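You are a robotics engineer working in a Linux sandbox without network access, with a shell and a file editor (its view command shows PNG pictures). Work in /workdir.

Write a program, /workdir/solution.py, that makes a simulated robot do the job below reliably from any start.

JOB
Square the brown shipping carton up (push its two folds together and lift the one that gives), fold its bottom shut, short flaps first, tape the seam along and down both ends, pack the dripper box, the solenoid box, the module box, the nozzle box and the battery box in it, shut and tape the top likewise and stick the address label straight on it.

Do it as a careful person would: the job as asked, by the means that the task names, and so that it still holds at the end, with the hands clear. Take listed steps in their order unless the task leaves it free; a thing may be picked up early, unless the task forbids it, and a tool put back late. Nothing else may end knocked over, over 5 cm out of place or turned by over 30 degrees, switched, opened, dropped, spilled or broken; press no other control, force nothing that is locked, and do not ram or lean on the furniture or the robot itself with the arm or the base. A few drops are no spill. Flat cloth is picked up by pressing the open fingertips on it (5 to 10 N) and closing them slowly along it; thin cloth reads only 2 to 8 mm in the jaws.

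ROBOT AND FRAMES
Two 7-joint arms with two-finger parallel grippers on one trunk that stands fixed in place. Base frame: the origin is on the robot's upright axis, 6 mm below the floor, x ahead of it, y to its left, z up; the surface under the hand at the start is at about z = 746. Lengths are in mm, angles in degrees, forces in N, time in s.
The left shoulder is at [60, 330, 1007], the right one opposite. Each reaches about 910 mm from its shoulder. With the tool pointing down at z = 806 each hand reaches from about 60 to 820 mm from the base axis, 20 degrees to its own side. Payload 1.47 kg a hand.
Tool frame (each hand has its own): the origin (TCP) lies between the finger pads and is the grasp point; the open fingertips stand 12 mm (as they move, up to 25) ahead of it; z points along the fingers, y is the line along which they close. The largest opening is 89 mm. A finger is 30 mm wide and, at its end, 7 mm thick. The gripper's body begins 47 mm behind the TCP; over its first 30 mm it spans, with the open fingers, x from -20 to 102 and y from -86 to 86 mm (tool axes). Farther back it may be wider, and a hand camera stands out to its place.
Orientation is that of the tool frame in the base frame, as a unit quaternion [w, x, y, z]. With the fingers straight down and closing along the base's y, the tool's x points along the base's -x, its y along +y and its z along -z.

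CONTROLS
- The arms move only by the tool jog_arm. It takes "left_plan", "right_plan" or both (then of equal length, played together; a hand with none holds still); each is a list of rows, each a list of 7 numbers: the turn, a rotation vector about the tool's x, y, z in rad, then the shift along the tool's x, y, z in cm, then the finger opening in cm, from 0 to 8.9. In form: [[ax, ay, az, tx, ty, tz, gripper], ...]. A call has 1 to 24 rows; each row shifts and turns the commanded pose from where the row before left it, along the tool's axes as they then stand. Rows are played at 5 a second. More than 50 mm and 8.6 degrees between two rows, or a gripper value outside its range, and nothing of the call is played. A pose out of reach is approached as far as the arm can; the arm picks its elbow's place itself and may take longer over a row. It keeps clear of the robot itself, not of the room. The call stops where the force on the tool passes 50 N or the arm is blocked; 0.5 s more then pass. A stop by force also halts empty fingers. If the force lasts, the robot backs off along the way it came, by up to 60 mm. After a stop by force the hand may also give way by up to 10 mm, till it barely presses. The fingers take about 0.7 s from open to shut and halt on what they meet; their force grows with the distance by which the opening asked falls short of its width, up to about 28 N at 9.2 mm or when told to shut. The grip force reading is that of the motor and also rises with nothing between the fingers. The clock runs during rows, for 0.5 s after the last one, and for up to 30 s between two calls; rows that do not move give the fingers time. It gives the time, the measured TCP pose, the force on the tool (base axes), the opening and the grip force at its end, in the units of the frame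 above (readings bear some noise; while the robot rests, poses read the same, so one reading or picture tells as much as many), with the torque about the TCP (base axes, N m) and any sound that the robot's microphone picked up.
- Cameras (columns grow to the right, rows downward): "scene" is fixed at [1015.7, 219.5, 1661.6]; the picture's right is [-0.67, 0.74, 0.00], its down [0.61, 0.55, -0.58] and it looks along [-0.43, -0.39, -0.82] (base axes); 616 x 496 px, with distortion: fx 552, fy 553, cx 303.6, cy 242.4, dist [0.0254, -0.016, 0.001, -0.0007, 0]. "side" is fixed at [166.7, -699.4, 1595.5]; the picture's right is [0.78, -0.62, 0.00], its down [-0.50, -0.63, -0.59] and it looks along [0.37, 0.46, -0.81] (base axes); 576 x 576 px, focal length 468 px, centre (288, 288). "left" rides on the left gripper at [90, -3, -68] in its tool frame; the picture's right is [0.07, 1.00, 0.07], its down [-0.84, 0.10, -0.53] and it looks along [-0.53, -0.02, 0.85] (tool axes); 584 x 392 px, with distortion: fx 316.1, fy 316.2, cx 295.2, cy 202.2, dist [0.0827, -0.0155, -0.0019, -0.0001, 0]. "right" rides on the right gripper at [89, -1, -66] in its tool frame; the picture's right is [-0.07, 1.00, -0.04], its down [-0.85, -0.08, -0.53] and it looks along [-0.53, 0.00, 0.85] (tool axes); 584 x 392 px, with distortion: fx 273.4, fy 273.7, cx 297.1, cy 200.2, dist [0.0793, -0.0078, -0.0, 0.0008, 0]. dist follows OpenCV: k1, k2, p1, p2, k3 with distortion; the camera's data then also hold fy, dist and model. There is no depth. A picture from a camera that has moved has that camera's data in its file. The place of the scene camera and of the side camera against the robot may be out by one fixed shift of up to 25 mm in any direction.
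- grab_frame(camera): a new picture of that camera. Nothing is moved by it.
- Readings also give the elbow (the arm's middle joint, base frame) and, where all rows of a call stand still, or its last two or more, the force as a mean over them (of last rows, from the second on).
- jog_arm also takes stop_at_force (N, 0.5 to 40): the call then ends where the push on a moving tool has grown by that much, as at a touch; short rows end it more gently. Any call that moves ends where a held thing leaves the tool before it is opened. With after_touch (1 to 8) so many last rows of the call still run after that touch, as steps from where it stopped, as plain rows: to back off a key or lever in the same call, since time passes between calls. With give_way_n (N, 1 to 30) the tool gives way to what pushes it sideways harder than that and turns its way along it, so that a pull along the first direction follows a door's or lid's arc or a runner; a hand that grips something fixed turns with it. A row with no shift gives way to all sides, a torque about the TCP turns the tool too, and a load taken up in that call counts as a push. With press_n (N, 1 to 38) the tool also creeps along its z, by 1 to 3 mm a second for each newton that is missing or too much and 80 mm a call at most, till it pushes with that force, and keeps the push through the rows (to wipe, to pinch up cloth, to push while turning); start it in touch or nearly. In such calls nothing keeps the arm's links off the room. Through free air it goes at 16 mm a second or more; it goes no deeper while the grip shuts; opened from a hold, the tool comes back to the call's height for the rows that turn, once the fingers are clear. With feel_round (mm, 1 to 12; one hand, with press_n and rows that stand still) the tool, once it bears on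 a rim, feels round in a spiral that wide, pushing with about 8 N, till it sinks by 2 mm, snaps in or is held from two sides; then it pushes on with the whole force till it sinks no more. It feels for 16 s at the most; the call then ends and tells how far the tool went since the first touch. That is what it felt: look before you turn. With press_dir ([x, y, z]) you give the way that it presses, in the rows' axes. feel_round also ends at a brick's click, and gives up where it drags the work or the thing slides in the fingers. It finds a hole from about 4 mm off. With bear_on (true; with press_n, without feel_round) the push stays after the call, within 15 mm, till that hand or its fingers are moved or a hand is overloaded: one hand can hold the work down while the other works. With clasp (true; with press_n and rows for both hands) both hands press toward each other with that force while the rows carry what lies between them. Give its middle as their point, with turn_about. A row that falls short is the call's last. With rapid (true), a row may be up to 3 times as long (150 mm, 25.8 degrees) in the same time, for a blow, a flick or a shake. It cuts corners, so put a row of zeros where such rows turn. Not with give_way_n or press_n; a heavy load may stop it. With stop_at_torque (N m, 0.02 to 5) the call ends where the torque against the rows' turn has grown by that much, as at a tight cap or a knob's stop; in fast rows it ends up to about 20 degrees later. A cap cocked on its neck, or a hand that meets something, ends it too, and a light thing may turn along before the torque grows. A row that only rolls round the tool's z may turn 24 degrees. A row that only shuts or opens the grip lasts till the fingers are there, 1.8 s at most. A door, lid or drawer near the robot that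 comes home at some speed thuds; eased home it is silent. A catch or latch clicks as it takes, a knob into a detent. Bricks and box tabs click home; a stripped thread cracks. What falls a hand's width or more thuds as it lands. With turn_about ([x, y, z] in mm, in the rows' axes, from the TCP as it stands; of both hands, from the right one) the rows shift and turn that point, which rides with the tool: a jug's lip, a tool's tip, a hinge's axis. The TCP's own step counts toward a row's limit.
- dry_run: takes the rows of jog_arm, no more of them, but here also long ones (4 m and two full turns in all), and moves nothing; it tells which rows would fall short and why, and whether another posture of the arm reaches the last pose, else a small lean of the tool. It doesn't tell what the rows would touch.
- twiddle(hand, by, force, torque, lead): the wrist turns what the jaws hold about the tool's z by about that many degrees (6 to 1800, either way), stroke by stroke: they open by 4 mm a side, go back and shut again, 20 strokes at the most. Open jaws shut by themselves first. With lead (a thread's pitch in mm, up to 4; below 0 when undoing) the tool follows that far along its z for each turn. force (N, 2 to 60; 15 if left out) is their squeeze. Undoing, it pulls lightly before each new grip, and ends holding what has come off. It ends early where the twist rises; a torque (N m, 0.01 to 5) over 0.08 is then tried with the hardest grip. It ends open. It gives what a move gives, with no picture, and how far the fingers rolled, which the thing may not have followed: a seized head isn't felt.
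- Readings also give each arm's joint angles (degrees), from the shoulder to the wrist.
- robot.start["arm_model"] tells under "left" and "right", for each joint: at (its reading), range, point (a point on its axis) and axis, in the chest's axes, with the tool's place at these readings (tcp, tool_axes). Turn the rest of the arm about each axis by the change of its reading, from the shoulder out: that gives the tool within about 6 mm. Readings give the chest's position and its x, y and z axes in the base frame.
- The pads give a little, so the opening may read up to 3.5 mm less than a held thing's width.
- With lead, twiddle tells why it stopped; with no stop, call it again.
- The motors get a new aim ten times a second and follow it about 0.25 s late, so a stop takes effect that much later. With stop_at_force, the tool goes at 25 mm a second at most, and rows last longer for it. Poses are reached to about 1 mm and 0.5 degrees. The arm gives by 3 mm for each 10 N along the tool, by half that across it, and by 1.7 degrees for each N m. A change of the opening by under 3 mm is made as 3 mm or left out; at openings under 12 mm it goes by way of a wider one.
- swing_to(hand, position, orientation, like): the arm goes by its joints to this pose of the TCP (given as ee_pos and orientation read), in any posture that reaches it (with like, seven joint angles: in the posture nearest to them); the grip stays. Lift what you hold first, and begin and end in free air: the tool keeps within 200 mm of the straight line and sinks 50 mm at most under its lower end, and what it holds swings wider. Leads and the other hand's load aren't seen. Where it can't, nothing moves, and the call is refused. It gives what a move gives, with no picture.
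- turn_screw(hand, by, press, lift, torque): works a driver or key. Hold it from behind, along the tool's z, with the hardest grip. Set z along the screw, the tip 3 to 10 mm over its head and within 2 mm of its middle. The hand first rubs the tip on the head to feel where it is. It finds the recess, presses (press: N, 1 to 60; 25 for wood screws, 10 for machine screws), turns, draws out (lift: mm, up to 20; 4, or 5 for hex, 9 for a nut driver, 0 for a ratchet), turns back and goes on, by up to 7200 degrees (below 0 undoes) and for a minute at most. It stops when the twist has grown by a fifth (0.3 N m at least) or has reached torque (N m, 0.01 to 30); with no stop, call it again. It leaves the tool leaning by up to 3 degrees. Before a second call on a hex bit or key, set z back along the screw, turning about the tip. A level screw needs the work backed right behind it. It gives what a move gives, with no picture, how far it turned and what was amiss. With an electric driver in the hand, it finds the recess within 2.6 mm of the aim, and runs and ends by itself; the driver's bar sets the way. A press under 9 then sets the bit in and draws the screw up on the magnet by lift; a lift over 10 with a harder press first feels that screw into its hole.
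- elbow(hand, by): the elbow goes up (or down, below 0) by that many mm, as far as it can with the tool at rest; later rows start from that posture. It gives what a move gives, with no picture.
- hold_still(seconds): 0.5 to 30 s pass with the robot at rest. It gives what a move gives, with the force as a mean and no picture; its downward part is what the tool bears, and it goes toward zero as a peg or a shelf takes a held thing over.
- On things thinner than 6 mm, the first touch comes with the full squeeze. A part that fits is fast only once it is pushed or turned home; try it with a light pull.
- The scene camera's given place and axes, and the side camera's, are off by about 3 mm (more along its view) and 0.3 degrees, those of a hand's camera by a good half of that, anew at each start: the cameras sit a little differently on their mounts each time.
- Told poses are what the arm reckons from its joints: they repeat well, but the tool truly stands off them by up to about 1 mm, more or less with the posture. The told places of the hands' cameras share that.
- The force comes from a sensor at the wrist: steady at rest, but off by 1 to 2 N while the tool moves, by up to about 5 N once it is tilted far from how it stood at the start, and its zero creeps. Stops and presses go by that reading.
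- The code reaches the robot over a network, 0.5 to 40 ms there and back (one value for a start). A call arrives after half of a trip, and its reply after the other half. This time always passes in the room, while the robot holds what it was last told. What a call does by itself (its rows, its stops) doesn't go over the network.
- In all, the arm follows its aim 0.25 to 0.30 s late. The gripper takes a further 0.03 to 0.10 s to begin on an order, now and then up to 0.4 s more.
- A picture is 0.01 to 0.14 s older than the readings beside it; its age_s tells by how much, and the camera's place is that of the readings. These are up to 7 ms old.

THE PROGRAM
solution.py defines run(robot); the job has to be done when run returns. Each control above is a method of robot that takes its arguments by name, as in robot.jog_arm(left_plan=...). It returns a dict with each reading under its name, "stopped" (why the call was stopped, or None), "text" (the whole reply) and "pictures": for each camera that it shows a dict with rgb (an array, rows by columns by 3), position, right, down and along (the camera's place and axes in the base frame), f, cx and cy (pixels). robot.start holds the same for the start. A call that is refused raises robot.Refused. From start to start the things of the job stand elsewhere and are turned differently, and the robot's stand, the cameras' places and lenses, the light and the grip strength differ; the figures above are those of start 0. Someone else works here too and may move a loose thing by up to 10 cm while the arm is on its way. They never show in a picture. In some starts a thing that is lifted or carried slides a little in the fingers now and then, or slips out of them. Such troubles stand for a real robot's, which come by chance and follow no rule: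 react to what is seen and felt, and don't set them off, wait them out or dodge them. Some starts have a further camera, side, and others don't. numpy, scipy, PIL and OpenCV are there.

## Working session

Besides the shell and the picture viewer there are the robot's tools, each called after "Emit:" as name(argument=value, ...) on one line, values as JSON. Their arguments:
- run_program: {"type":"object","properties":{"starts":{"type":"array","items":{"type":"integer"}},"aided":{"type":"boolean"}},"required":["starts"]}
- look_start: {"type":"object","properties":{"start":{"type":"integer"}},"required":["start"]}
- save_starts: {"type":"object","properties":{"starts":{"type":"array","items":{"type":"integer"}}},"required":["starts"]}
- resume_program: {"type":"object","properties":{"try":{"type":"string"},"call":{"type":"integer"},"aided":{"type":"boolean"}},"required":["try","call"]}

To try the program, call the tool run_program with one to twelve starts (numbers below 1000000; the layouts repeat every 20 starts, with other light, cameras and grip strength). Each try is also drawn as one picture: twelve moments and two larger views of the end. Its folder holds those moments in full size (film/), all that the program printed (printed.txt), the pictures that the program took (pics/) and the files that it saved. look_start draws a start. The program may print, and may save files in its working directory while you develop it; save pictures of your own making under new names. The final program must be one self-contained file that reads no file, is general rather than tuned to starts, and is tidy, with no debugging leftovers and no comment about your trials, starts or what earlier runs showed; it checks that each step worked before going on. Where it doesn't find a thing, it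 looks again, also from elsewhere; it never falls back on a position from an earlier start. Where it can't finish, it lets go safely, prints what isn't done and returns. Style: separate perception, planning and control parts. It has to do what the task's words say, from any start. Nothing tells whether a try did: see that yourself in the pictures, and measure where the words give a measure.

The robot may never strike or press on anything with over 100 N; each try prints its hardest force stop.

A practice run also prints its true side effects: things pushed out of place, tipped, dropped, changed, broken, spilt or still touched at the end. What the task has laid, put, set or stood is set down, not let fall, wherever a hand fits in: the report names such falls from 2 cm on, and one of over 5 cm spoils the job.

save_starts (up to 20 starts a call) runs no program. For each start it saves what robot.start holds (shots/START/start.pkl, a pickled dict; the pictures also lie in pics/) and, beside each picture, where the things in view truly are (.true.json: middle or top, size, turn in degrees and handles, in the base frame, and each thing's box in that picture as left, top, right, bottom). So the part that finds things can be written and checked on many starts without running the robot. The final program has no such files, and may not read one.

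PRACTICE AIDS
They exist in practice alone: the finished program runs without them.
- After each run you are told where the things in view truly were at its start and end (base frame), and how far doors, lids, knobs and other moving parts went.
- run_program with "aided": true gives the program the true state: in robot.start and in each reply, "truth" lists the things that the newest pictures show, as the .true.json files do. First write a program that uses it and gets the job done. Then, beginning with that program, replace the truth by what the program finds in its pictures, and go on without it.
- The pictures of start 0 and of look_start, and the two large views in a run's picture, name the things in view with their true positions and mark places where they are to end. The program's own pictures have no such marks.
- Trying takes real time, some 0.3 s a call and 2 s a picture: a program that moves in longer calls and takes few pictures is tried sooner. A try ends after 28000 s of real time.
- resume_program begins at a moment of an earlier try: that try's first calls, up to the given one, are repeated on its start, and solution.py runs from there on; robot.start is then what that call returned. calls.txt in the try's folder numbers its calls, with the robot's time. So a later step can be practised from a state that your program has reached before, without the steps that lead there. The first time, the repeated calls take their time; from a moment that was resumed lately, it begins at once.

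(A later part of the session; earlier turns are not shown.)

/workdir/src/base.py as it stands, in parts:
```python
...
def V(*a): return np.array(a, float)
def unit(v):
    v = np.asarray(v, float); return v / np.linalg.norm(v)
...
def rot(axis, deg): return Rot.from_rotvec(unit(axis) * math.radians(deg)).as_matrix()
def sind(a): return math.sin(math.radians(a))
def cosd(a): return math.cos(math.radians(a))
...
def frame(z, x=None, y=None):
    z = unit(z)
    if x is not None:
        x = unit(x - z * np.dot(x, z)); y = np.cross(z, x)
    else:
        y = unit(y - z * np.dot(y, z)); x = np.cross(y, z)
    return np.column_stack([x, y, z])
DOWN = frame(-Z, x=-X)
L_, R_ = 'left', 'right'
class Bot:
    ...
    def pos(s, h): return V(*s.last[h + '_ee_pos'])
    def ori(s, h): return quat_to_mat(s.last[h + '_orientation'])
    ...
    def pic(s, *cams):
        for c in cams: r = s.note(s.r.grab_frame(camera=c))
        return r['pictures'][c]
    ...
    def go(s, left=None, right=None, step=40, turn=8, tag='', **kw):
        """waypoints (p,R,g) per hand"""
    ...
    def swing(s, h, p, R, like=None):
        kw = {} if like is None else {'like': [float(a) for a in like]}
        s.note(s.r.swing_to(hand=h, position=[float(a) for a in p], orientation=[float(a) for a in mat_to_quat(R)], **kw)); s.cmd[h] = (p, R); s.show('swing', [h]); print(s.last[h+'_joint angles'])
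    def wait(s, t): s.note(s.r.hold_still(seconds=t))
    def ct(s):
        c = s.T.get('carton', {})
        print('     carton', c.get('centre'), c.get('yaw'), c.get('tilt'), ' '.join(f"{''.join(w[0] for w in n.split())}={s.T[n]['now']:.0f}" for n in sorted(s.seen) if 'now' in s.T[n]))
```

```bash
cd /workdir; cat > src/e3.py <<'E'
def run(robot):
    b = Bot(robot)
    out=[]
    Rr=rot(X,58)@rot(Z,90)@DOWN
    b.go(left=(V(450,220,950),DOWN,89), right=(V(450,-30,1060),Rr,89))
    for yaw in (0,-90):
        for g in (89,0):
            b.go(left=[(None,rot(Z,yaw)@DOWN,g)]*5)
            out.append((b.pic('right'),b.pos(L_),b.ori(L_),yaw,g))
    pickle.dump(out,open('g.pkl','wb'))
E
cat src/base.py src/e3.py > solution.py
```

```text
(no output)
```

Emit:
run_program(starts=[16])

```text
start 16: the program ran to its end; ended at 13 s after 9 calls; force stops 0; side effects: none; picture: runs/006_start16/film.png
truly, at the start (base frame, mm): brown shipping carton middle [498.0, 73.0, 738.0], turned -96.0 degrees; dripper box middle [722.0, 221.0, 756.0], turned -41.0 degrees; brown shipping carton inside top [459.0, 77.0, 830.0], turned -96.0 degrees; solenoid box middle [326.0, 317.0, 758.0], turned -10.0 degrees; module box middle [300.0, 423.0, 753.0], turned 23.0 degrees; nozzle box middle [335.0, 224.0, 751.0], turned 76.0 degrees; battery box middle [548.0, 241.0, 747.0], turned 17.0 degrees; address label middle [627.0, 381.0, 811.0], turned -47.0 degrees; brown shipping carton back bottom flap middle [389.0, -96.0, 748.0], turned to 0.0 degrees (shut 90.0, open 0.0); label feeder middle [646.0, 399.0, 774.0], turned -47.0 degrees; brown shipping carton right bottom flap middle [391.0, -117.0, 741.0], turned to -0.0 degrees (shut 90.0, open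 0.0); brown shipping carton back wall middle [480.0, -106.0, 748.0], turned to 178.0 degrees (shut 90.0, open 0.0); brown shipping carton right wall middle [478.0, -126.0, 741.0], turned to 2.0 degrees (shut 90.0, open 0.0); brown shipping carton front bottom flap middle [408.0, 83.0, 738.0], turned to 0.0 degrees (shut 90.0, open 0.0); brown shipping carton left bottom flap middle [413.0, 102.0, 745.0], turned to 0.0 degrees (shut 90.0, open 0.0); brown shipping carton left wall middle [500.0, 93.0, 745.0], turned to 2.0 degrees (shut 90.0, open 0.0)
truly, at the end (base frame, mm): brown shipping carton middle [498.0, 73.0, 738.0], turned -96.0 degrees; dripper box middle [722.0, 221.0, 756.0], turned -41.0 degrees; brown shipping carton inside top [459.0, 77.0, 830.0], turned -96.0 degrees; solenoid box middle [326.0, 317.0, 758.0], turned -10.0 degrees; module box middle [300.0, 423.0, 753.0], turned 23.0 degrees; nozzle box middle [335.0, 224.0, 751.0], turned 76.0 degrees; battery box middle [548.0, 241.0, 747.0], turned 17.0 degrees; address label middle [627.0, 381.0, 811.0], turned -47.0 degrees; brown shipping carton left bottom flap middle [413.0, 102.0, 745.0], turned to 0.0 degrees (shut 90.0, open 0.0); brown shipping carton left wall middle [500.0, 93.0, 745.0], turned to 2.0 degrees (shut 90.0, open 0.0); brown shipping carton front bottom flap middle [408.0, 83.0, 738.0], turned to 0.0 degrees (shut 90.0, open 0.0); brown shipping carton left top flap middle [587.0, 85.0, 745.0], turned to 0.0 degrees (shut 90.0, open 0.0); brown shipping carton front top flap middle [589.0, 64.0, 738.0], turned to 0.0 degrees (shut 90.0, open 0.0); label feeder middle [646.0, 399.0, 774.0], turned -47.0 degrees; brown shipping carton back bottom flap middle [389.0,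 -96.0, 748.0], turned to 0.0 degrees (shut 90.0, open 0.0); brown shipping carton back wall middle [480.0, -106.0, 748.0], turned to 178.0 degrees (shut 90.0, open 0.0)
truly, parts that move: brown shipping carton back bottom flap turns from 90 (shut) to 0 (open) degrees: 0 at the start, 0 to 0 on the way, 0 at the end; brown shipping carton right bottom flap turns from 90 (shut) to 0 (open) degrees: -0 at the start, -0 to -0 on the way, -0 at the end; brown shipping carton back wall turns from 90 (shut) to 0 (open) degrees: 178 at the start, 178 to 178 on the way, 178 at the end; brown shipping carton right wall turns from 90 (shut) to 0 (open) degrees: 2 at the start, 2 to 2 on the way, 2 at the end; brown shipping carton front bottom flap turns from 90 (shut) to 0 (open) degrees: 0 at the start, 0 to 0 on the way, 0 at the end; brown shipping carton left bottom flap turns from 90 (shut) to 0 (open) degrees: 0 at the start, 0 to 0 on the way, 0 at the end; brown shipping carton left wall turns from 90 (shut) to 0 (open) degrees: 2 at the start, 2 to 2 on the way, 2 at the end; brown shipping carton left top flap turns from 90 (shut) to 0 (open) degrees: 0 at the start, 0 to 0 on the way, 0 at the end
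4  | l [452.2 232.4 958.8] e[ 2.2 12.4  8.8] a0 F[ 0.1 -0.1  0.1] w88.7 | r [ 440.6  -32.1 1064.6] e[-9.4 -2.1  4.6] a14 F[ 0.3  0.2 -0.4] w88.7 {'right hand out of reach, approached as far as the arm can': 'row 12 (row 12: joint 2, 7 at its end (1 is at the shoulder); short by 5.0 mm and 6.0 degrees)'}
5  | l [452.2 232.3 958.8] e[ 2.2 12.3  8.8] a0 F[ 0.1 -0.1  0.2] w88.7 
7  | l [452.2 232.3 958.8] e[ 2.2 12.3  8.8] a0 F[ 0.2 -0.1  0.1] w0.0 
11  | l [452.1 232.3 958.9] e[ 2.1 12.3  8.9] a0 F[ 0.1  0.  -0.1] w88.7 
13  | l [452.1 232.3 958.9] e[ 2.1 12.3  8.9] a0 F[ 0.1  0.  -0.1] w0.0
```

```bash
cd /workdir; cat > src/kin.py <<'E'

class Kin:
    def __init__(s, m, chest=V(0,0,1007)):
        s.at = V(*m['at']); s.lim = np.array(m['range'], float); s.pt = np.array(m['point']) + chest
        s.ax = np.array([unit(a) for a in m['axis']]); s.tcp = V(*m['tcp']) + chest; s.R0 = np.array(m['tool_axes']).T
        s.K = [np.cross(np.eye(3), a) for a in s.ax]; s.K2 = [k @ k for k in s.K]
    def fk(s, q):
        R = np.eye(3); t = np.zeros(3); pts = []; axs = []
        for i, a in enumerate(np.radians(q - s.at)):
            pts.append(R @ s.pt[i] + t); axs.append(R @ s.ax[i])
            Q = np.eye(3) + math.sin(a) * s.K[i] + (1 - math.cos(a)) * s.K2[i]
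            t = t + R @ (s.pt[i] - Q @ s.pt[i]); R = R @ Q
        return R @ s.tcp + t, R @ s.R0, np.array(pts), np.array(axs)
    def ik(s, p, R, q, it=40):
        q = np.array(q, float)
        for k in range(it):
            t, Q, pts, axs = s.fk(q)
            e = np.r_[(p - t) / 300, Rot.from_matrix(R @ Q.T).as_rotvec()]
            n = np.linalg.norm(e)
            if n < 2e-3: return q
            if n > .5: e *= .5 / n
            J = np.vstack([np.cross(axs, t - pts).T / 300, axs.T])
            dq = J.T @ np.linalg.solve(J @ J.T + 1e-3 * np.eye(6), e)
            q = np.clip(q + np.degrees(dq), s.lim[:, 0] + 2, s.lim[:, 1] - 2)
        return None
E
cat > src/e3.py <<'E'
def run(robot):
    b = Bot(robot)
    out=[]
    Rr=frame(V(0.53,0.85,0),x=V(0.85,-0.53,0))
    b.swing(R_,V(430,-50,1070),Rr)
    b.swing(L_,V(480,220,980),rot(Z,180)@DOWN)
    for yaw in (180,90):
        for g in (89,0):
            b.go(left=[(None,rot(Z,yaw)@DOWN,g)]*5)
            out.append((b.pic('right'),b.pos(L_),b.ori(L_),yaw,g))
    pickle.dump(out,open('g.pkl','wb'))
E
cat src/base.py src/e3.py > solution.py
cat > src/cam.py <<'E'

class View:
    def __init__(s, pic):
        s.rgb = pic['rgb']; s.p = np.asarray(pic['position'], float)
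        s.R = np.array([pic['right'], pic['down'], pic['along']], float)
        s.K = np.array([[pic['f'], 0, pic['cx']], [0, pic.get('fy', pic['f']), pic['cy']], [0, 0, 1.]])
        s.d = np.asarray(pic.get('dist', np.zeros(5)), float)
    def project(s, P):
        c = (np.asarray(P, float) - s.p) @ s.R.T
        z = np.maximum(c[..., 2], 1e-3); x = c[..., 0] / z; y = c[..., 1] / z
        r2 = np.minimum(x * x + y * y, 2.5); k1, k2, p1, p2, k3 = s.d
        g = 1 + r2 * (k1 + r2 * (k2 + r2 * k3))
        return np.stack([s.K[0, 0] * (x * g + 2 * p1 * x * y + p2 * (r2 + 2 * x * x)) + s.K[0, 2],
                         s.K[1, 1] * (y * g + p1 * (r2 + 2 * y * y) + 2 * p2 * x * y) + s.K[1, 2]], -1)
    def ray(s, px):
        n = cv2.undistortPoints(np.asarray(px, float).reshape(-1, 1, 2), s.K, s.d).reshape(-1, 2)
        return np.c_[n, np.ones(len(n))] @ s.R
    def sample(s, P):
        uv = np.clip(s.project(P), -1e4, 1e4).astype(np.float32)
        return cv2.remap(s.rgb, uv[..., 0], uv[..., 1], cv2.INTER_CUBIC)
E
cat > ortho.py <<'E'
exec(open('src/base.py').read()); exec(open('src/cam.py').read()); exec(open('src/kin.py').read())
def ortho(pic,O,a,b,ra,rb,res=0.5,grid=20):
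    v=View(pic); A=np.arange(ra[0],ra[1],res); B=np.arange(rb[0],rb[1],res)
    im=v.sample(O+A[None,:,None]*a+B[:,None,None]*b)[:,:,::-1].copy()
    im=(255*(im/255.)**0.7).astype(np.uint8)
    if grid:
      o=im.copy()
      for x in range(math.ceil(ra[0]/grid)*grid,ra[1],grid):
        c=int((x-ra[0])/res); cv2.line(o,(c,0),(c,9999),(0,255,0) if x else (0,0,255),1)
      for x in range(math.ceil(rb[0]/grid)*grid,rb[1],grid):
        c=int((x-rb[0])/res); cv2.line(o,(0,c),(9999,c),(0,255,0) if x else (0,0,255),1)
      im=cv2.addWeighted(im,.7,o,.3,0)
      for x in range(math.ceil(ra[0]/grid/2)*grid*2,ra[1],grid*2): cv2.putText(im,str(x),(int((x-ra[0])/res),10),0,.35,(0,0,255),1)
      for x in range(math.ceil(rb[0]/grid/2)*grid*2,rb[1],grid*2): cv2.putText(im,str(x),(0,int((x-rb[0])/res)),0,.35,(0,0,255),1)
    return im
E
```

```text
(no output)
```

Emit:
run_program(starts=[16], aided=true)

```text
start 16: the program ran to its end; ended at 16 s after 10 calls; force stops 0; side effects: none; picture: runs/007_start16/film.png
truly, at the start (base frame, mm): brown shipping carton middle [498.0, 73.0, 738.0], turned -96.0 degrees; dripper box middle [722.0, 221.0, 756.0], turned -41.0 degrees; brown shipping carton inside top [459.0, 77.0, 830.0], turned -96.0 degrees; solenoid box middle [326.0, 317.0, 758.0], turned -10.0 degrees; module box middle [300.0, 423.0, 753.0], turned 23.0 degrees; nozzle box middle [335.0, 224.0, 751.0], turned 76.0 degrees; battery box middle [548.0, 241.0, 747.0], turned 17.0 degrees; address label middle [627.0, 381.0, 811.0], turned -47.0 degrees; brown shipping carton back bottom flap middle [389.0, -96.0, 748.0], turned to 0.0 degrees (shut 90.0, open 0.0); label feeder middle [646.0, 399.0, 774.0], turned -47.0 degrees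; brown shipping carton right bottom flap middle [391.0, -117.0, 741.0], turned to -0.0 degrees (shut 90.0, open 0.0); brown shipping carton back wall middle [480.0, -106.0, 748.0], turned to 178.0 degrees (shut 90.0, open 0.0); brown shipping carton right wall middle [478.0, -126.0, 741.0], turned to 2.0 degrees (shut 90.0, open 0.0); brown shipping carton front bottom flap middle [408.0, 83.0, 738.0], turned to 0.0 degrees (shut 90.0, open 0.0); brown shipping carton left bottom flap middle [413.0, 102.0, 745.0], turned to 0.0 degrees (shut 90.0, open 0.0); brown shipping carton left wall middle [500.0, 93.0, 745.0], turned to 2.0 degrees (shut 90.0, open 0.0)
truly, at the end (base frame, mm): brown shipping carton middle [498.0, 73.0, 738.0], turned -96.0 degrees; dripper box middle [722.0, 221.0, 756.0], turned -41.0 degrees; brown shipping carton inside top [459.0, 77.0, 830.0], turned -96.0 degrees; solenoid box middle [326.0, 317.0, 758.0], turned -10.0 degrees; module box middle [300.0, 423.0, 753.0], turned 23.0 degrees; nozzle box middle [335.0, 224.0, 751.0], turned 76.0 degrees; battery box middle [548.0, 241.0, 747.0], turned 17.0 degrees; address label middle [627.0, 381.0, 811.0], turned -47.0 degrees; brown shipping carton left wall middle [500.0, 93.0, 745.0], turned to 2.0 degrees (shut 90.0, open 0.0); brown shipping carton left bottom flap middle [413.0, 102.0, 745.0], turned to 0.0 degrees (shut 90.0, open 0.0); brown shipping carton front bottom flap middle [408.0, 83.0, 738.0], turned to 0.0 degrees (shut 90.0, open 0.0); brown shipping carton left top flap middle [587.0, 85.0, 745.0], turned to 0.0 degrees (shut 90.0, open 0.0); brown shipping carton front top flap middle [589.0, 64.0, 738.0], turned to 0.0 degrees (shut 90.0, open 0.0); label feeder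 middle [646.0, 399.0, 774.0], turned -47.0 degrees; brown shipping carton back bottom flap middle [389.0, -96.0, 748.0], turned to 0.0 degrees (shut 90.0, open 0.0); brown shipping carton back wall middle [480.0, -106.0, 748.0], turned to 178.0 degrees (shut 90.0, open 0.0)
truly, parts that move: brown shipping carton back bottom flap turns from 90 (shut) to 0 (open) degrees: 0 at the start, 0 to 0 on the way, 0 at the end; brown shipping carton right bottom flap turns from 90 (shut) to 0 (open) degrees: -0 at the start, -0 to -0 on the way, -0 at the end; brown shipping carton back wall turns from 90 (shut) to 0 (open) degrees: 178 at the start, 178 to 178 on the way, 178 at the end; brown shipping carton right wall turns from 90 (shut) to 0 (open) degrees: 2 at the start, 2 to 2 on the way, 2 at the end; brown shipping carton front bottom flap turns from 90 (shut) to 0 (open) degrees: 0 at the start, 0 to 0 on the way, 0 at the end; brown shipping carton left bottom flap turns from 90 (shut) to 0 (open) degrees: 0 at the start, 0 to 0 on the way, 0 at the end; brown shipping carton left wall turns from 90 (shut) to 0 (open) degrees: 2 at the start, 2 to 2 on the way, 2 at the end; brown shipping carton back top flap turns from 90 (shut) to 0 (open) degrees: 0 at the start, 0 to 0 on the way, 0 at the end
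3 swing | r [ 430.   -50.1 1069.4] e[ 0.  -0.1 -0.6] a0 F[ 0.5  0.  -0.4] w88.7 
[29.8, -27.7, -5.1, 156.9, 133.3, 48.3, -57.8]
7 swing | l [479.9 219.8 979.7] e[-0.1 -0.2 -0.3] a0 F[ 0.3 -0.1  0.1] w88.7 
[26.4, -7.4, -11.1, 122.8, -1.8, 64.3, 16.2]
8  | l [479.9 220.1 979.9] e[-0.1  0.1 -0.1] a0 F[0.3 0.  0.1] w88.7 
10  | l [479.9 220.1 979.9] e[-0.1  0.1 -0.1] a0 F[0.5 0.  0.1] w0.0 
14  | l [479.9 220.1 979.8] e[-0.1  0.1 -0.2] a0 F[ 0.5  0.1 -0.1] w88.7 
16  | l [479.9 220.1 979.8] e[-0.1  0.1 -0.2] a0 F[0.5 0.1 0. ] w0.0
```

```bash
cd /workdir; python3 -c "
from ortho import *
import glob
o=pickle.load(open(sorted(glob.glob('runs/*/g.pkl'))[-1],'rb'))
ims=[]
for pic,p,R,yaw,g in o:
    ims.append(ortho(pic,p,R[:,0] if yaw==180 else R[:,1],R[:,2],(-110,130),(-330,40),0.55))
cv2.imwrite('v/a.png',np.hstack(ims))
"
```

```text
(no output)
```

View /workdir/v/a.png

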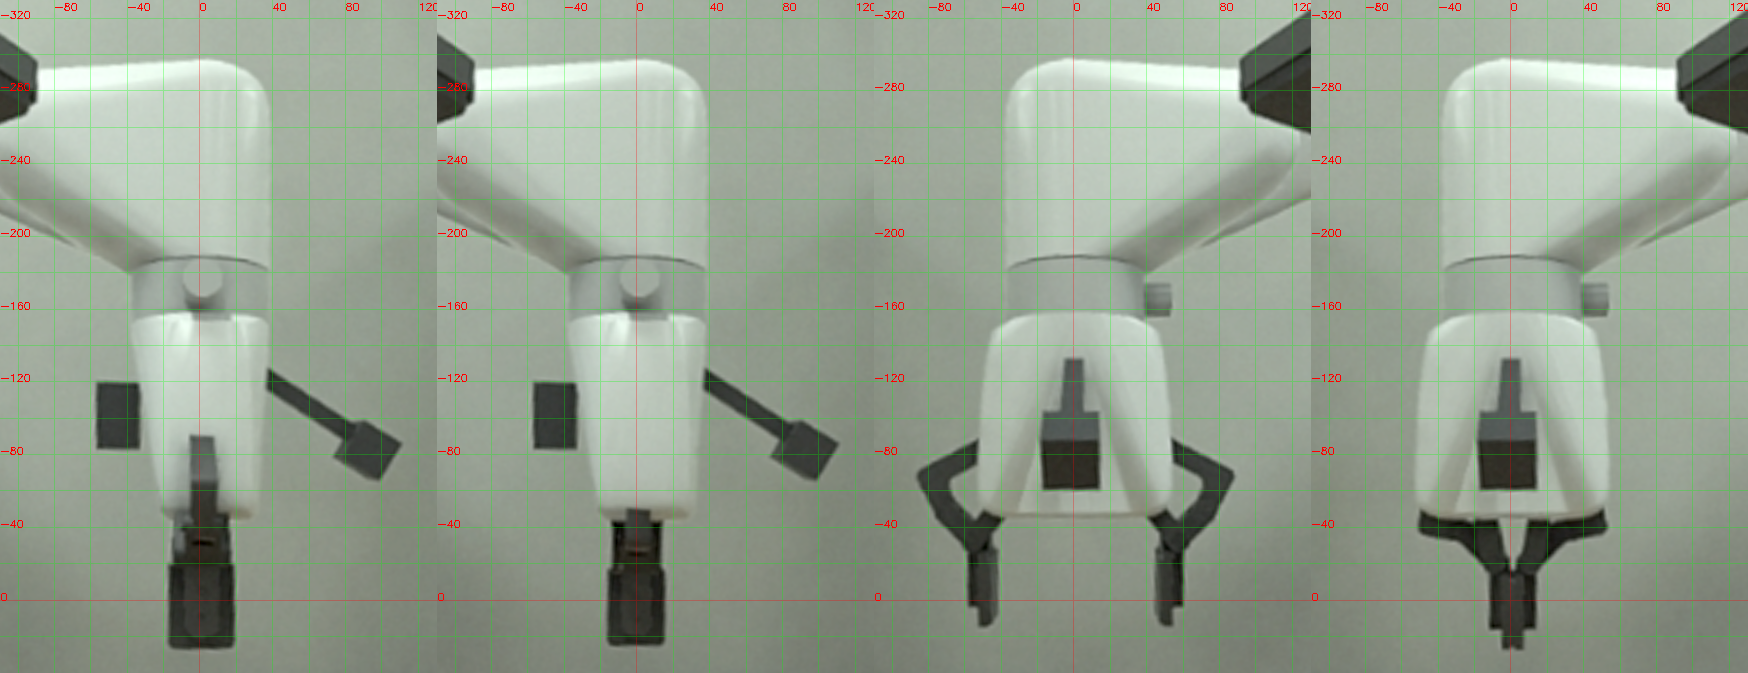

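```bash
cd /workdir
cat > src/e2.py <<'E'
def run(robot):
    b = Bot(robot)
    c = b.T['carton']; u = V(cosd(c['yaw']), sind(c['yaw']), 0); v = np.cross(Z, u); zt = c['foot_top_z'][0]
    O = V(*c['centre'][:2], zt)
    R0 = frame(-Z, x=v)
    T=dict(b.T)
    b.swing(L_,V(450,250,900),R0); b.swing(R_,O+u*312+Z*160,R0)
    for n,to in (('battery box',V(450,470,0)),('nozzle box',V(430,390,0))):
        t=T[n]; p=V(*t['centre'][:2],zt+27); R=frame(-Z,x=V(cosd(t['yaw']),sind(t['yaw']),0)); to[2]=p[2]+1
        b.go(left=[(p+Z*80,R,75),(p,)]); b.go(left=(None,None,0))
        b.go(left=[(p+Z*80,),(to+Z*80,frame(-Z,x=X)),(to,)]); b.go(left=(None,None,75)); b.go(left=(to+Z*80,))
    b.pic('side')
    h=26.5
    b.go(left=(O-u*125+Z*80, R0, 0), right=(O+u*306+Z*80, R0, 0))
    b.go(left=(O-u*125+Z*h,), right=(O+u*306+Z*h,))
    b.go(left=(O-u*114+Z*h,), right=(O+u*294+Z*h,),step=4); b.ct()
    for k in range(1,7):
        b.go(left=(O-u*(114-3*k)+Z*h,), right=(O+u*(294-3*k)+Z*h,),step=4); b.ct()
        if b.T['left wall']['now']>4: break
    b.pic('side')
E
cat src/base.py src/e2.py > solution.py
```

```text
(no output)
```

Emit:
run_program(starts=[16], aided=true)

```text
start 16: the program ran to its end; ended at 34 s after 23 calls; force stops 0; side effects: pk carton is still touched; pk carton left is still touched; pk carton back is still touched; picture: runs/008_start16/film.png
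truly, at the start (base frame, mm): brown shipping carton middle [498.0, 73.0, 738.0], turned -96.0 degrees; dripper box middle [722.0, 221.0, 756.0], turned -41.0 degrees; brown shipping carton inside top [459.0, 77.0, 830.0], turned -96.0 degrees; solenoid box middle [326.0, 317.0, 758.0], turned -10.0 degrees; module box middle [300.0, 423.0, 753.0], turned 23.0 degrees; nozzle box middle [335.0, 224.0, 751.0], turned 76.0 degrees; battery box middle [548.0, 241.0, 747.0], turned 17.0 degrees; address label middle [627.0, 381.0, 811.0], turned -47.0 degrees; brown shipping carton back bottom flap middle [389.0, -96.0, 748.0], turned to 0.0 degrees (shut 90.0, open 0.0); label feeder middle [646.0, 399.0, 774.0], turned -47.0 degrees; brown shipping carton right bottom flap middle [391.0, -117.0, 741.0], turned to -0.0 degrees (shut 90.0, open 0.0); brown shipping carton back wall middle [480.0, -106.0, 748.0], turned to 178.0 degrees (shut 90.0, open 0.0); brown shipping carton right wall middle [478.0, -126.0, 741.0], turned to 2.0 degrees (shut 90.0, open 0.0); brown shipping carton front bottom flap middle [408.0, 83.0, 738.0], turned to 0.0 degrees (shut 90.0, open 0.0); brown shipping carton left bottom flap middle [413.0, 102.0, 745.0], turned to 0.0 degrees (shut 90.0, open 0.0); brown shipping carton left wall middle [500.0, 93.0, 745.0], turned to 2.0 degrees (shut 90.0, open 0.0)
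truly, at the end (base frame, mm): brown shipping carton middle [500.0, 77.0, 738.0], turned -96.0 degrees; dripper box middle [722.0, 221.0, 756.0], turned -41.0 degrees; brown shipping carton inside top [460.0, 81.0, 830.0], turned -96.0 degrees; solenoid box middle [326.0, 317.0, 758.0], turned -10.0 degrees; module box middle [300.0, 423.0, 753.0], turned 23.0 degrees; nozzle box middle [432.0, 391.0, 751.0], turned 0.0 degrees; battery box middle [449.0, 471.0, 747.0], turned 0.0 degrees; address label middle [627.0, 381.0, 811.0], turned -47.0 degrees; brown shipping carton left wall middle [502.0, 97.0, 745.0], turned to 2.0 degrees (shut 90.0, open 0.0); brown shipping carton right wall middle [479.0, -122.0, 741.0], turned to 2.0 degrees (shut 90.0, open 0.0); brown shipping carton back wall middle [481.0, -102.0, 748.0], turned to 178.0 degrees (shut 90.0, open 0.0); brown shipping carton left top flap middle [589.0, 88.0, 745.0], turned to 0.0 degrees (shut 90.0, open 0.0); brown shipping carton left bottom flap middle [415.0, 106.0, 745.0], turned to 0.0 degrees (shut 90.0, open 0.0); brown shipping carton right bottom flap middle [392.0, -113.0, 741.0], turned to -0.0 degrees (shut 90.0, open 0.0); brown shipping carton right top flap middle [566.0, -131.0, 741.0], turned to -0.0 degrees (shut 90.0, open 0.0); brown shipping carton front top flap middle [591.0, 68.0, 738.0], turned to 0.0 degrees (shut 90.0, open 0.0)
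truly, parts that move: brown shipping carton back bottom flap turns from 90 (shut) to 0 (open) degrees: 0 at the start, 0 to 0 on the way, 0 at the end; brown shipping carton right bottom flap turns from 90 (shut) to 0 (open) degrees: -0 at the start, -0 to -0 on the way, -0 at the end; brown shipping carton back wall turns from 90 (shut) to 0 (open) degrees: 178 at the start, 178 to 178 on the way, 178 at the end; brown shipping carton right wall turns from 90 (shut) to 0 (open) degrees: 2 at the start, 2 to 2 on the way, 2 at the end; brown shipping carton front bottom flap turns from 90 (shut) to 0 (open) degrees: 0 at the start, 0 to 0 on the way, 0 at the end; brown shipping carton left bottom flap turns from 90 (shut) to 0 (open) degrees: 0 at the start, 0 to 0 on the way, 0 at the end; brown shipping carton left wall turns from 90 (shut) to 0 (open) degrees: 2 at the start, 2 to 2 on the way, 2 at the end; brown shipping carton left top flap turns from 90 (shut) to 0 (open) degrees: 0 at the start, 0 to 0 on the way, 0 at the end
.1] e[0.1 0.7 1.1] a0 F[-0.4  1.3  3. ] w54.0 
14  | l [449.8 469.7 763. ] e[-0.2 -0.3 -1. ] a0 F[0.3 0.  0. ] w75.2 
15  | l [449.7 469.7 843.6] e[-0.3 -0.3 -0.4] a0 F[0.1 0.3 0. ] w75.2 
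18  | l [334.4 223.7 762.9] e[-0.6 -0.3 -0.1] a0 F[-0.1  0.1  0. ] w75.2 
20  | l [334.3 223.8 763.2] e[-0.7 -0.2  0.2] a0 F[0.  0.  0.8] w40.3 
23  | l [432.  390.9 767.6] e[2.  0.9 3.6] a0 F[ 0.7 -0.8  6.3] w40.3 
25  | l [431.8 390.7 767.7] e[1.8 0.7 3.7] a0 F[ 0.1  0.  -0.1] w75.2 
26  | l [429.5 390.  843.8] e[-0.5  0.  -0.2] a0 F[0.1 0.  0. ] w75.2 
28  | l [511.5 196.4 815. ] e[ 0.4 -0.9 -1. ] a0 F[ 0.3 -0.1 -0.1] w0.0 | r [ 465.8 -230.7  816.8] e[-0.2  0.6  0.8] a0 F[ 0.3  0.5 -0.1] w0.0 
28  | l [511.2 197.3 761.4] e[ 0.1 -0.  -1.1] a0 F[-0.1  0.1 -0.2] w0.0 | r [ 466.4 -231.1  762.3] e[ 0.4  0.2 -0.2] a0 F[ 0.5  0.2 -0.2] w0.0 
30  | l [510.8 191.2 761.7] e[ 0.9  4.8 -0.8] a1 F[1.2 8.3 0.9] w0.0 | r [ 467.2 -224.3  762.4] e[-0.1 -4.9 -0.1] a0 F[-0.4 -8.9  1. ] w0.0 
     carton [499.0, 76.0, 738.0] -96.0 0 bw=178 ftf=0 lbf=0 ltf=0 lw=2 rbf=-0 rtf=-0 rw=2
30  | l [511.  191.1 761.8] e[ 1.4  7.7 -0.7] a1 F[ 1. 12.  2.] w0.0 | r [ 467.  -224.2  762.3] e[-0.6 -7.8 -0.2] a1 F[ -2.3 -12.4   2.7] w0.0 
     carton [499.0, 76.0, 738.0] -96.0 0 bw=178 ftf=0 lbf=0 ltf=0 lw=2 rbf=-0 rtf=-0 rw=2
31  | l [511.3 191.2 762. ] e[ 2.  10.8 -0.5] a1 F[ 1.  16.7  2.5] w0.0 | r [ 466.9 -223.9  762.2] e[ -1.  -10.5  -0.3] a1 F[ -2.9 -17.5   3.6] w0.0 
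     carton [499.0, 77.0, 738.0] -96.0 0 bw=178 ftf=0 lbf=0 ltf=0 lw=2 rbf=-0 rtf=-0 rw=2
32  | l [511.5 191.5 761.9] e[ 2.5 14.1 -0.6] a2 F[ 2.  20.5  2.8] w0.0 | r [ 466.9 -223.6  762.1] e[ -1.3 -13.2  -0.4] a1 F[ -3.2 -23.4   4.4] w0.0 
     carton [499.0, 77.0, 738.0] -96.0 0 bw=178 ftf=0 lbf=0 ltf=0 lw=2 rbf=-0 rtf=-0 rw=2
32  | l [511.6 191.8 761.8] e[ 2.9 17.4 -0.7] a2 F[ 2.3 24.8  2.8] w0.0 | r [ 467.2 -223.2  762.2] e[ -1.3 -15.7  -0.3] a1 F[ -4.6 -27.7   4.9] w0.0 
     carton [499.0, 77.0, 738.0] -96.0 0 bw=178 ftf=0 lbf=0 ltf=0 lw=2 rbf=-0 rtf=-0 rw=2
33  | l [512.  191.8 762.2] e[ 3.7 20.3 -0.3] a2 F[ 1.9 28.7  4.9] w0.0 | r [ 467.  -223.2  761.8] e[ -1.8 -18.7  -0.7] a1 F[ -5.5 -31.8   7.4] w0.0 
     carton [500.0, 77.0, 738.0] -96.0 0 bw=178 ftf=0 lbf=0 ltf=0 lw=2 rbf=-0 rtf=-0 rw=2
34  | l [512.  191.7 761.7] e[ 4.  23.2 -0.8] a2 F[ 2.9 33.6  5.3] w0.0 | r [ 467.  -223.1  762.3] e[ -2.2 -21.6  -0.2] a2 F[ -5.8 -37.    8.3] w0.0 
     carton [500.0, 77.0, 738.0] -96.0 0 bw=178 ftf=0 lbf=0 ltf=0 lw=2 rbf=-0 rtf=-0 rw=2
```

```bash
cd /workdir; cat > src/e3.py <<'E'
def run(robot):
    b = Bot(robot)
    b.pic('side')
    c = b.T['carton']; u = V(cosd(c['yaw']), sind(c['yaw']), 0); v = np.cross(Z, u); zt = c['foot_top_z'][0]
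    O = V(498,73, zt); h=26.5; R0 = frame(-Z, x=v)
    b.cmd[L_]=(O-u*105+Z*h,R0); b.cmd[R_]=(O+u*285+Z*h,R0)
    def rp(a,pre): return O+u*(119+180*cosd(a)-pre)+Z*(h+180*(sind(a)-sind(2)))
    for a,pre in [(5,13),(8,12),(12,9),(16,6),(20,4),(30,2)]:
        b.go(left=(O-u*(119-pre)+Z*h,),right=(rp(a,pre),),step=5,tag=f'a{a}'); b.ct()
    def lp(t,back=0):
        R=rot(v,-t)@R0
        return (O-u*(119+back)+Z*(2+7*sind(t)+(10 if t>46 else 0))-R[:,2]*24.6,R)
    b.go(left=[lp(t) for t in (15,30,45)]); b.ct()
    b.go(right=[(rp(a,0),) for a in (35,40,45)],step=8); b.ct()
    b.go(right=[(rp(a,0),) for a in (40,35,30,25)],step=8,tag='back to 25'); b.ct()
    b.go(right=[(rp(a,0),) for a in range(30,91,5)],step=10,tag='90'); b.ct(); b.pic('side')
    b.go(right=[(rp(a,0),) for a in range(85,55,-5)],step=10,tag='back'); b.ct()
    b.wait(10); b.ct()
    b.go(left=lp(45,25))
    b.go(right=[(rp(a,0),) for a in range(60,106,5)],step=10,tag='105'); b.ct()
    b.go(right=[(rp(a,0),) for a in range(100,70,-5)],step=10,tag='back'); b.ct()
    b.wait(10); b.ct()
    b.pic('side')
E
cat src/base.py src/e3.py > solution.py; tail -9 runs/008_start16/calls.txt
```

```text
15 28.5 s jog_arm
16 29.6 s jog_arm
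17 30.3 s jog_arm
18 31.0 s jog_arm
19 31.8 s jog_arm
20 32.5 s jog_arm
21 33.2 s jog_arm
22 33.9 s jog_arm
23 33.9 s grab_frame
```

Emit:
resume_program(try="008_start16", call=19, aided=true)

```text
start 16: the program ran to its end; ended at 83 s after 20 calls; force stops 0; side effects: none; picture: runs/009_start16/film.png
truly, at the start (base frame, mm): brown shipping carton middle [498.0, 73.0, 738.0], turned -96.0 degrees; dripper box middle [722.0, 221.0, 756.0], turned -41.0 degrees; brown shipping carton inside top [459.0, 77.0, 830.0], turned -96.0 degrees; solenoid box middle [326.0, 317.0, 758.0], turned -10.0 degrees; module box middle [300.0, 423.0, 753.0], turned 23.0 degrees; nozzle box middle [335.0, 224.0, 751.0], turned 76.0 degrees; battery box middle [548.0, 241.0, 747.0], turned 17.0 degrees; address label middle [627.0, 381.0, 811.0], turned -47.0 degrees; brown shipping carton back bottom flap middle [389.0, -96.0, 748.0], turned to 0.0 degrees (shut 90.0, open 0.0); label feeder middle [646.0, 399.0, 774.0], turned -47.0 degrees; brown shipping carton right bottom flap middle [391.0, -117.0, 741.0], turned to -0.0 degrees (shut 90.0, open 0.0); brown shipping carton back wall middle [480.0, -106.0, 748.0], turned to 178.0 degrees (shut 90.0, open 0.0); brown shipping carton right wall middle [478.0, -126.0, 741.0], turned to 2.0 degrees (shut 90.0, open 0.0); brown shipping carton front bottom flap middle [408.0, 83.0, 738.0], turned to 0.0 degrees (shut 90.0, open 0.0); brown shipping carton left bottom flap middle [413.0, 102.0, 745.0], turned to 0.0 degrees (shut 90.0, open 0.0); brown shipping carton left wall middle [500.0, 93.0, 745.0], turned to 2.0 degrees (shut 90.0, open 0.0)
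truly, at the end (base frame, mm): brown shipping carton middle [498.0, 79.0, 738.0], turned -96.0 degrees; dripper box middle [722.0, 221.0, 756.0], turned -41.0 degrees; brown shipping carton inside top [459.0, 83.0, 830.0], turned -96.0 degrees; solenoid box middle [326.0, 317.0, 758.0], turned -10.0 degrees; module box middle [300.0, 423.0, 753.0], turned 23.0 degrees; nozzle box middle [432.0, 391.0, 751.0], turned 0.0 degrees; battery box middle [449.0, 471.0, 747.0], turned 0.0 degrees; address label middle [627.0, 381.0, 811.0], turned -47.0 degrees; brown shipping carton left wall middle [501.0, 99.0, 748.0], turned to 3.7 degrees (shut 90.0, open 0.0); brown shipping carton left top flap middle [588.0, 90.0, 748.0], turned to 0.0 degrees (shut 90.0, open 0.0); brown shipping carton left bottom flap middle [413.0, 108.0, 748.0], turned to 0.0 degrees (shut 90.0, open 0.0); brown shipping carton back wall middle [481.0, -100.0, 754.0], turned to 176.3 degrees (shut 90.0, open 0.0); brown shipping carton front top flap middle [589.0, 70.0, 738.0], turned to 0.0 degrees (shut 90.0, open 0.0); brown shipping carton front bottom flap middle [408.0, 88.0, 738.0], turned to 0.0 degrees (shut 90.0, open 0.0); brown shipping carton right wall middle [479.0, -120.0, 744.0], turned to 3.7 degrees (shut 90.0, open 0.0); brown shipping carton back bottom flap middle [390.0, -91.0, 754.0], turned to 0.0 degrees (shut 90.0, open 0.0)
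truly, parts that move: brown shipping carton back bottom flap turns from 90 (shut) to 0 (open) degrees: 0 at the start, 0 to 0 on the way, 0 at the end; brown shipping carton right bottom flap turns from 90 (shut) to 0 (open) degrees: -0 at the start, -0 to -0 on the way, -0 at the end; brown shipping carton back wall turns from 90 (shut) to 0 (open) degrees: 178 at the start, 135.8 to 178 on the way, 176.3 at the end; brown shipping carton right wall turns from 90 (shut) to 0 (open) degrees: 2 at the start, 2 to 44.2 on the way, 3.7 at the end; brown shipping carton front bottom flap turns from 90 (shut) to 0 (open) degrees: 0 at the start, 0 to 0 on the way, 0 at the end; brown shipping carton left bottom flap turns from 90 (shut) to 0 (open) degrees: 0 at the start, 0 to 0 on the way, 0 at the end; brown shipping carton left wall turns from 90 (shut) to 0 (open) degrees: 2 at the start, 2 to 44.2 on the way, 3.7 at the end; brown shipping carton left top flap turns from 90 (shut) to 0 (open) degrees: 0 at the start, 0 to 0 on the way, 0 at the end
-1.3 -10.9  -2.3] a1 F[ -2.2 -18.2   0.7] w0.0 
     carton [499.0, 77.0, 738.0] -96.0 0 bw=173 ftf=0 lbf=0 ltf=0 lw=7 rbf=-0 rtf=-0 rw=7
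35 a12 | l [510.9 192.2 761.6] e[ 1.4  9.8 -0.9] a1 F[ 1.5 15.3  1.5] w0.0 | r [ 466.9 -219.8  792.3] e[-1.2 -8.3 -1.3] a1 F[ -1.5 -14.2   1. ] w0.0 
     carton [499.0, 77.0, 738.0] -96.0 0 bw=168 ftf=0 lbf=0 ltf=0 lw=12 rbf=-0 rtf=-0 rw=12
36 a16 | l [511.1 192.4 762.1] e[ 1.3  7.  -0.4] a1 F[ 0.4 11.1  2.1] w0.0 | r [ 467.3 -217.2  804.5] e[-0.8 -5.7 -1.3] a1 F[ -1.3 -10.7   0.6] w0.0 
     carton [499.0, 77.0, 738.0] -96.0 0 bw=164 ftf=0 lbf=0 ltf=0 lw=16 rbf=-0 rtf=-0 rw=16
37 a20 | l [511.2 192.4 762.5] e[1.2 5.  0. ] a1 F[1.3 9.5 1.2] w0.0 | r [ 468.1 -214.1  817.3] e[-0.2 -4.5 -0.5] a0 F[-0.8 -8.   0.2] w0.0 
     carton [499.0, 77.0, 739.0] -96.0 1 bw=162 ftf=0 lbf=0 ltf=0 lw=18 rbf=-0 rtf=-0 rw=18
39 a30 | l [511.5 192.9 763.7] e[1.3 3.5 1.2] a1 F[1.  6.4 2.5] w0.0 | r [ 469.8 -201.4  846.4] e[ 0.3 -3.   0.2] a0 F[-0.5 -4.7  0.2] w0.0 
     carton [499.0, 76.0, 739.0] -96.0 0 bw=151 ftf=0 lbf=0 ltf=0 lw=29 rbf=-0 rtf=-0 rw=29
41  | l [512.7 209.  759.5] e[ 0.4  0.4 -0.8] a0 F[ 1.3  3.6 -1.7] w0.0 
     carton [499.0, 79.0, 744.0] -96.0 1 bbf=0 bw=151 lbf=0 ltf=0 lw=29 rbf=-0 rtf=-0 rw=29
42  | r [ 472.1 -173.2  883.5] e[-0.2 -1.3  0. ] a0 F[-0.3 -2.8  0.3] w0.0 
     carton [499.0, 79.0, 744.0] -96.0 1 bbf=0 bw=136 lbf=0 ltf=0 lw=44 rbf=-0 rtf=-0 rw=44
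44 back to 25 | r [ 468.8 -207.8  832.6] e[ 0.3 -0.2  0.3] a0 F[ 0.   0.3 -0.2] w0.0 
     carton [498.0, 79.0, 741.0] -96.0 1 bw=176 ftf=0 lbf=0 ltf=0 lw=4 rbf=-0 rtf=-0 rw=4
51 90 | r [485.4 -45.1 936.4] e[-0.2  0.2  0.2] a0 F[ 0.   0.1 -0.3] w0.0 
     carton [498.0, 79.0, 738.0] -96.0 0 bbf=0 bw=176 fbf=0 ftf=0 lbf=0 ltf=0 lw=4 rw=4
54 back | r [ 476.3 -135.4  912.8] e[ 0.1 -0.5  0.7] a0 F[-0.1  0.  -0.4] w0.0 
     carton [498.0, 79.0, 738.0] -96.0 0 bbf=0 bw=176 fbf=0 ftf=0 lbf=0 ltf=0 lw=4 rw=4
     carton [498.0, 79.0, 738.0] -96.0 0 bbf=0 bw=176 fbf=0 ftf=0 lbf=0 ltf=0 lw=4 rw=4
65  | l [515.4 232.7 760. ] e[ 0.5 -0.8 -0.3] a0 F[ 0.5  0.3 -0.1] w0.0 
69 105 | r [489.9   1.  930.6] e[-0.5  0.   0.5] a0 F[-0.1  0.1 -0.4] w0.0 
     carton [498.0, 79.0, 738.0] -96.0 0 bw=176 fbf=0 ftf=0 lbf=0 ltf=0 lw=4 rw=4
72 back | r [481.1 -91.8 930.5] e[ 0.4 -0.1  0.4] a0 F[ 0.   0.1 -0.3] w0.0 
     carton [498.0, 79.0, 738.0] -96.0 0 bbf=0 bw=176 fbf=0 ftf=0 lbf=0 ltf=0 lw=4 rw=4
     carton [498.0, 79.0, 738.0] -96.0 0 bbf=0 bw=176 fbf=0 ftf=0 lbf=0 ltf=0 lw=4 rw=4
```

```bash
cd /workdir; cat > p <<'E'
#!/bin/bash
R=${RUN:-$(ls -d runs/* | sort -V | tail -1)}
cut -c1-${1:-200} $R/printed.txt
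E
chmod +x p; ./p | head -14; ./m 3 0.8
```

```text
33 a5 | l [511.3 192.2 761.2] e[ 2.2 13.8 -1.3] a2 F[ 2.4 20.7  1.6] w0.0 | r [ 466.2 -222.4  769.4] e[ -2.  -11.6  -2.5] a1 F[ -1.9 -20.5   0.2] w0.0 
     carton [499.0, 77.0, 738.0] -96.0 0 bw=176 ftf=0 lbf=0 ltf=0 lw=4 rbf=-0 rtf=-0 rw=4
34 a8 | l [511.2 192.4 761.2] e[ 2.  13.  -1.3] a2 F[ 2.3 18.7  0.7] w0.0 | r [ 466.9 -221.6  779. ] e[ -1.3 -10.9  -2.3] a1 F[ -2.2 -18.2   0.7] w0.0 
     carton [499.0, 77.0, 738.0] -96.0 0 bw=173 ftf=0 lbf=0 ltf=0 lw=7 rbf=-0 rtf=-0 rw=7
35 a12 | l [510.9 192.2 761.6] e[ 1.4  9.8 -0.9] a1 F[ 1.5 15.3  1.5] w0.0 | r [ 466.9 -219.8  792.3] e[-1.2 -8.3 -1.3] a1 F[ -1.5 -14.2   1. ] w0.0 
     carton [499.0, 77.0, 738.0] -96.0 0 bw=168 ftf=0 lbf=0 ltf=0 lw=12 rbf=-0 rtf=-0 rw=12
36 a16 | l [511.1 192.4 762.1] e[ 1.3  7.  -0.4] a1 F[ 0.4 11.1  2.1] w0.0 | r [ 467.3 -217.2  804.5] e[-0.8 -5.7 -1.3] a1 F[ -1.3 -10.7   0.6] w0.0 
     carton [499.0, 77.0, 738.0] -96.0 0 bw=164 ftf=0 lbf=0 ltf=0 lw=16 rbf=-0 rtf=-0 rw=16
37 a20 | l [511.2 192.4 762.5] e[1.2 5.  0. ] a1 F[1.3 9.5 1.2] w0.0 | r [ 468.1 -214.1  817.3] e[-0.2 -4.5 -0.5] a0 F[-0.8 -8.   0.2] w0.0 
     carton [499.0, 77.0, 739.0] -96.0 1 bw=162 ftf=0 lbf=0 ltf=0 lw=18 rbf=-0 rtf=-0 rw=18
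39 a30 | l [511.5 192.9 763.7] e[1.3 3.5 1.2] a1 F[1.  6.4 2.5] w0.0 | r [ 469.8 -201.4  846.4] e[ 0.3 -3.   0.2] a0 F[-0.5 -4.7  0.2] w0.0 
     carton [499.0, 76.0, 739.0] -96.0 0 bw=151 ftf=0 lbf=0 ltf=0 lw=29 rbf=-0 rtf=-0 rw=29
41  | l [512.7 209.  759.5] e[ 0.4  0.4 -0.8] a0 F[ 1.3  3.6 -1.7] w0.0 
     carton [499.0, 79.0, 744.0] -96.0 1 bbf=0 bw=151 lbf=0 ltf=0 lw=29 rbf=-0 rtf=-0 rw=29
```

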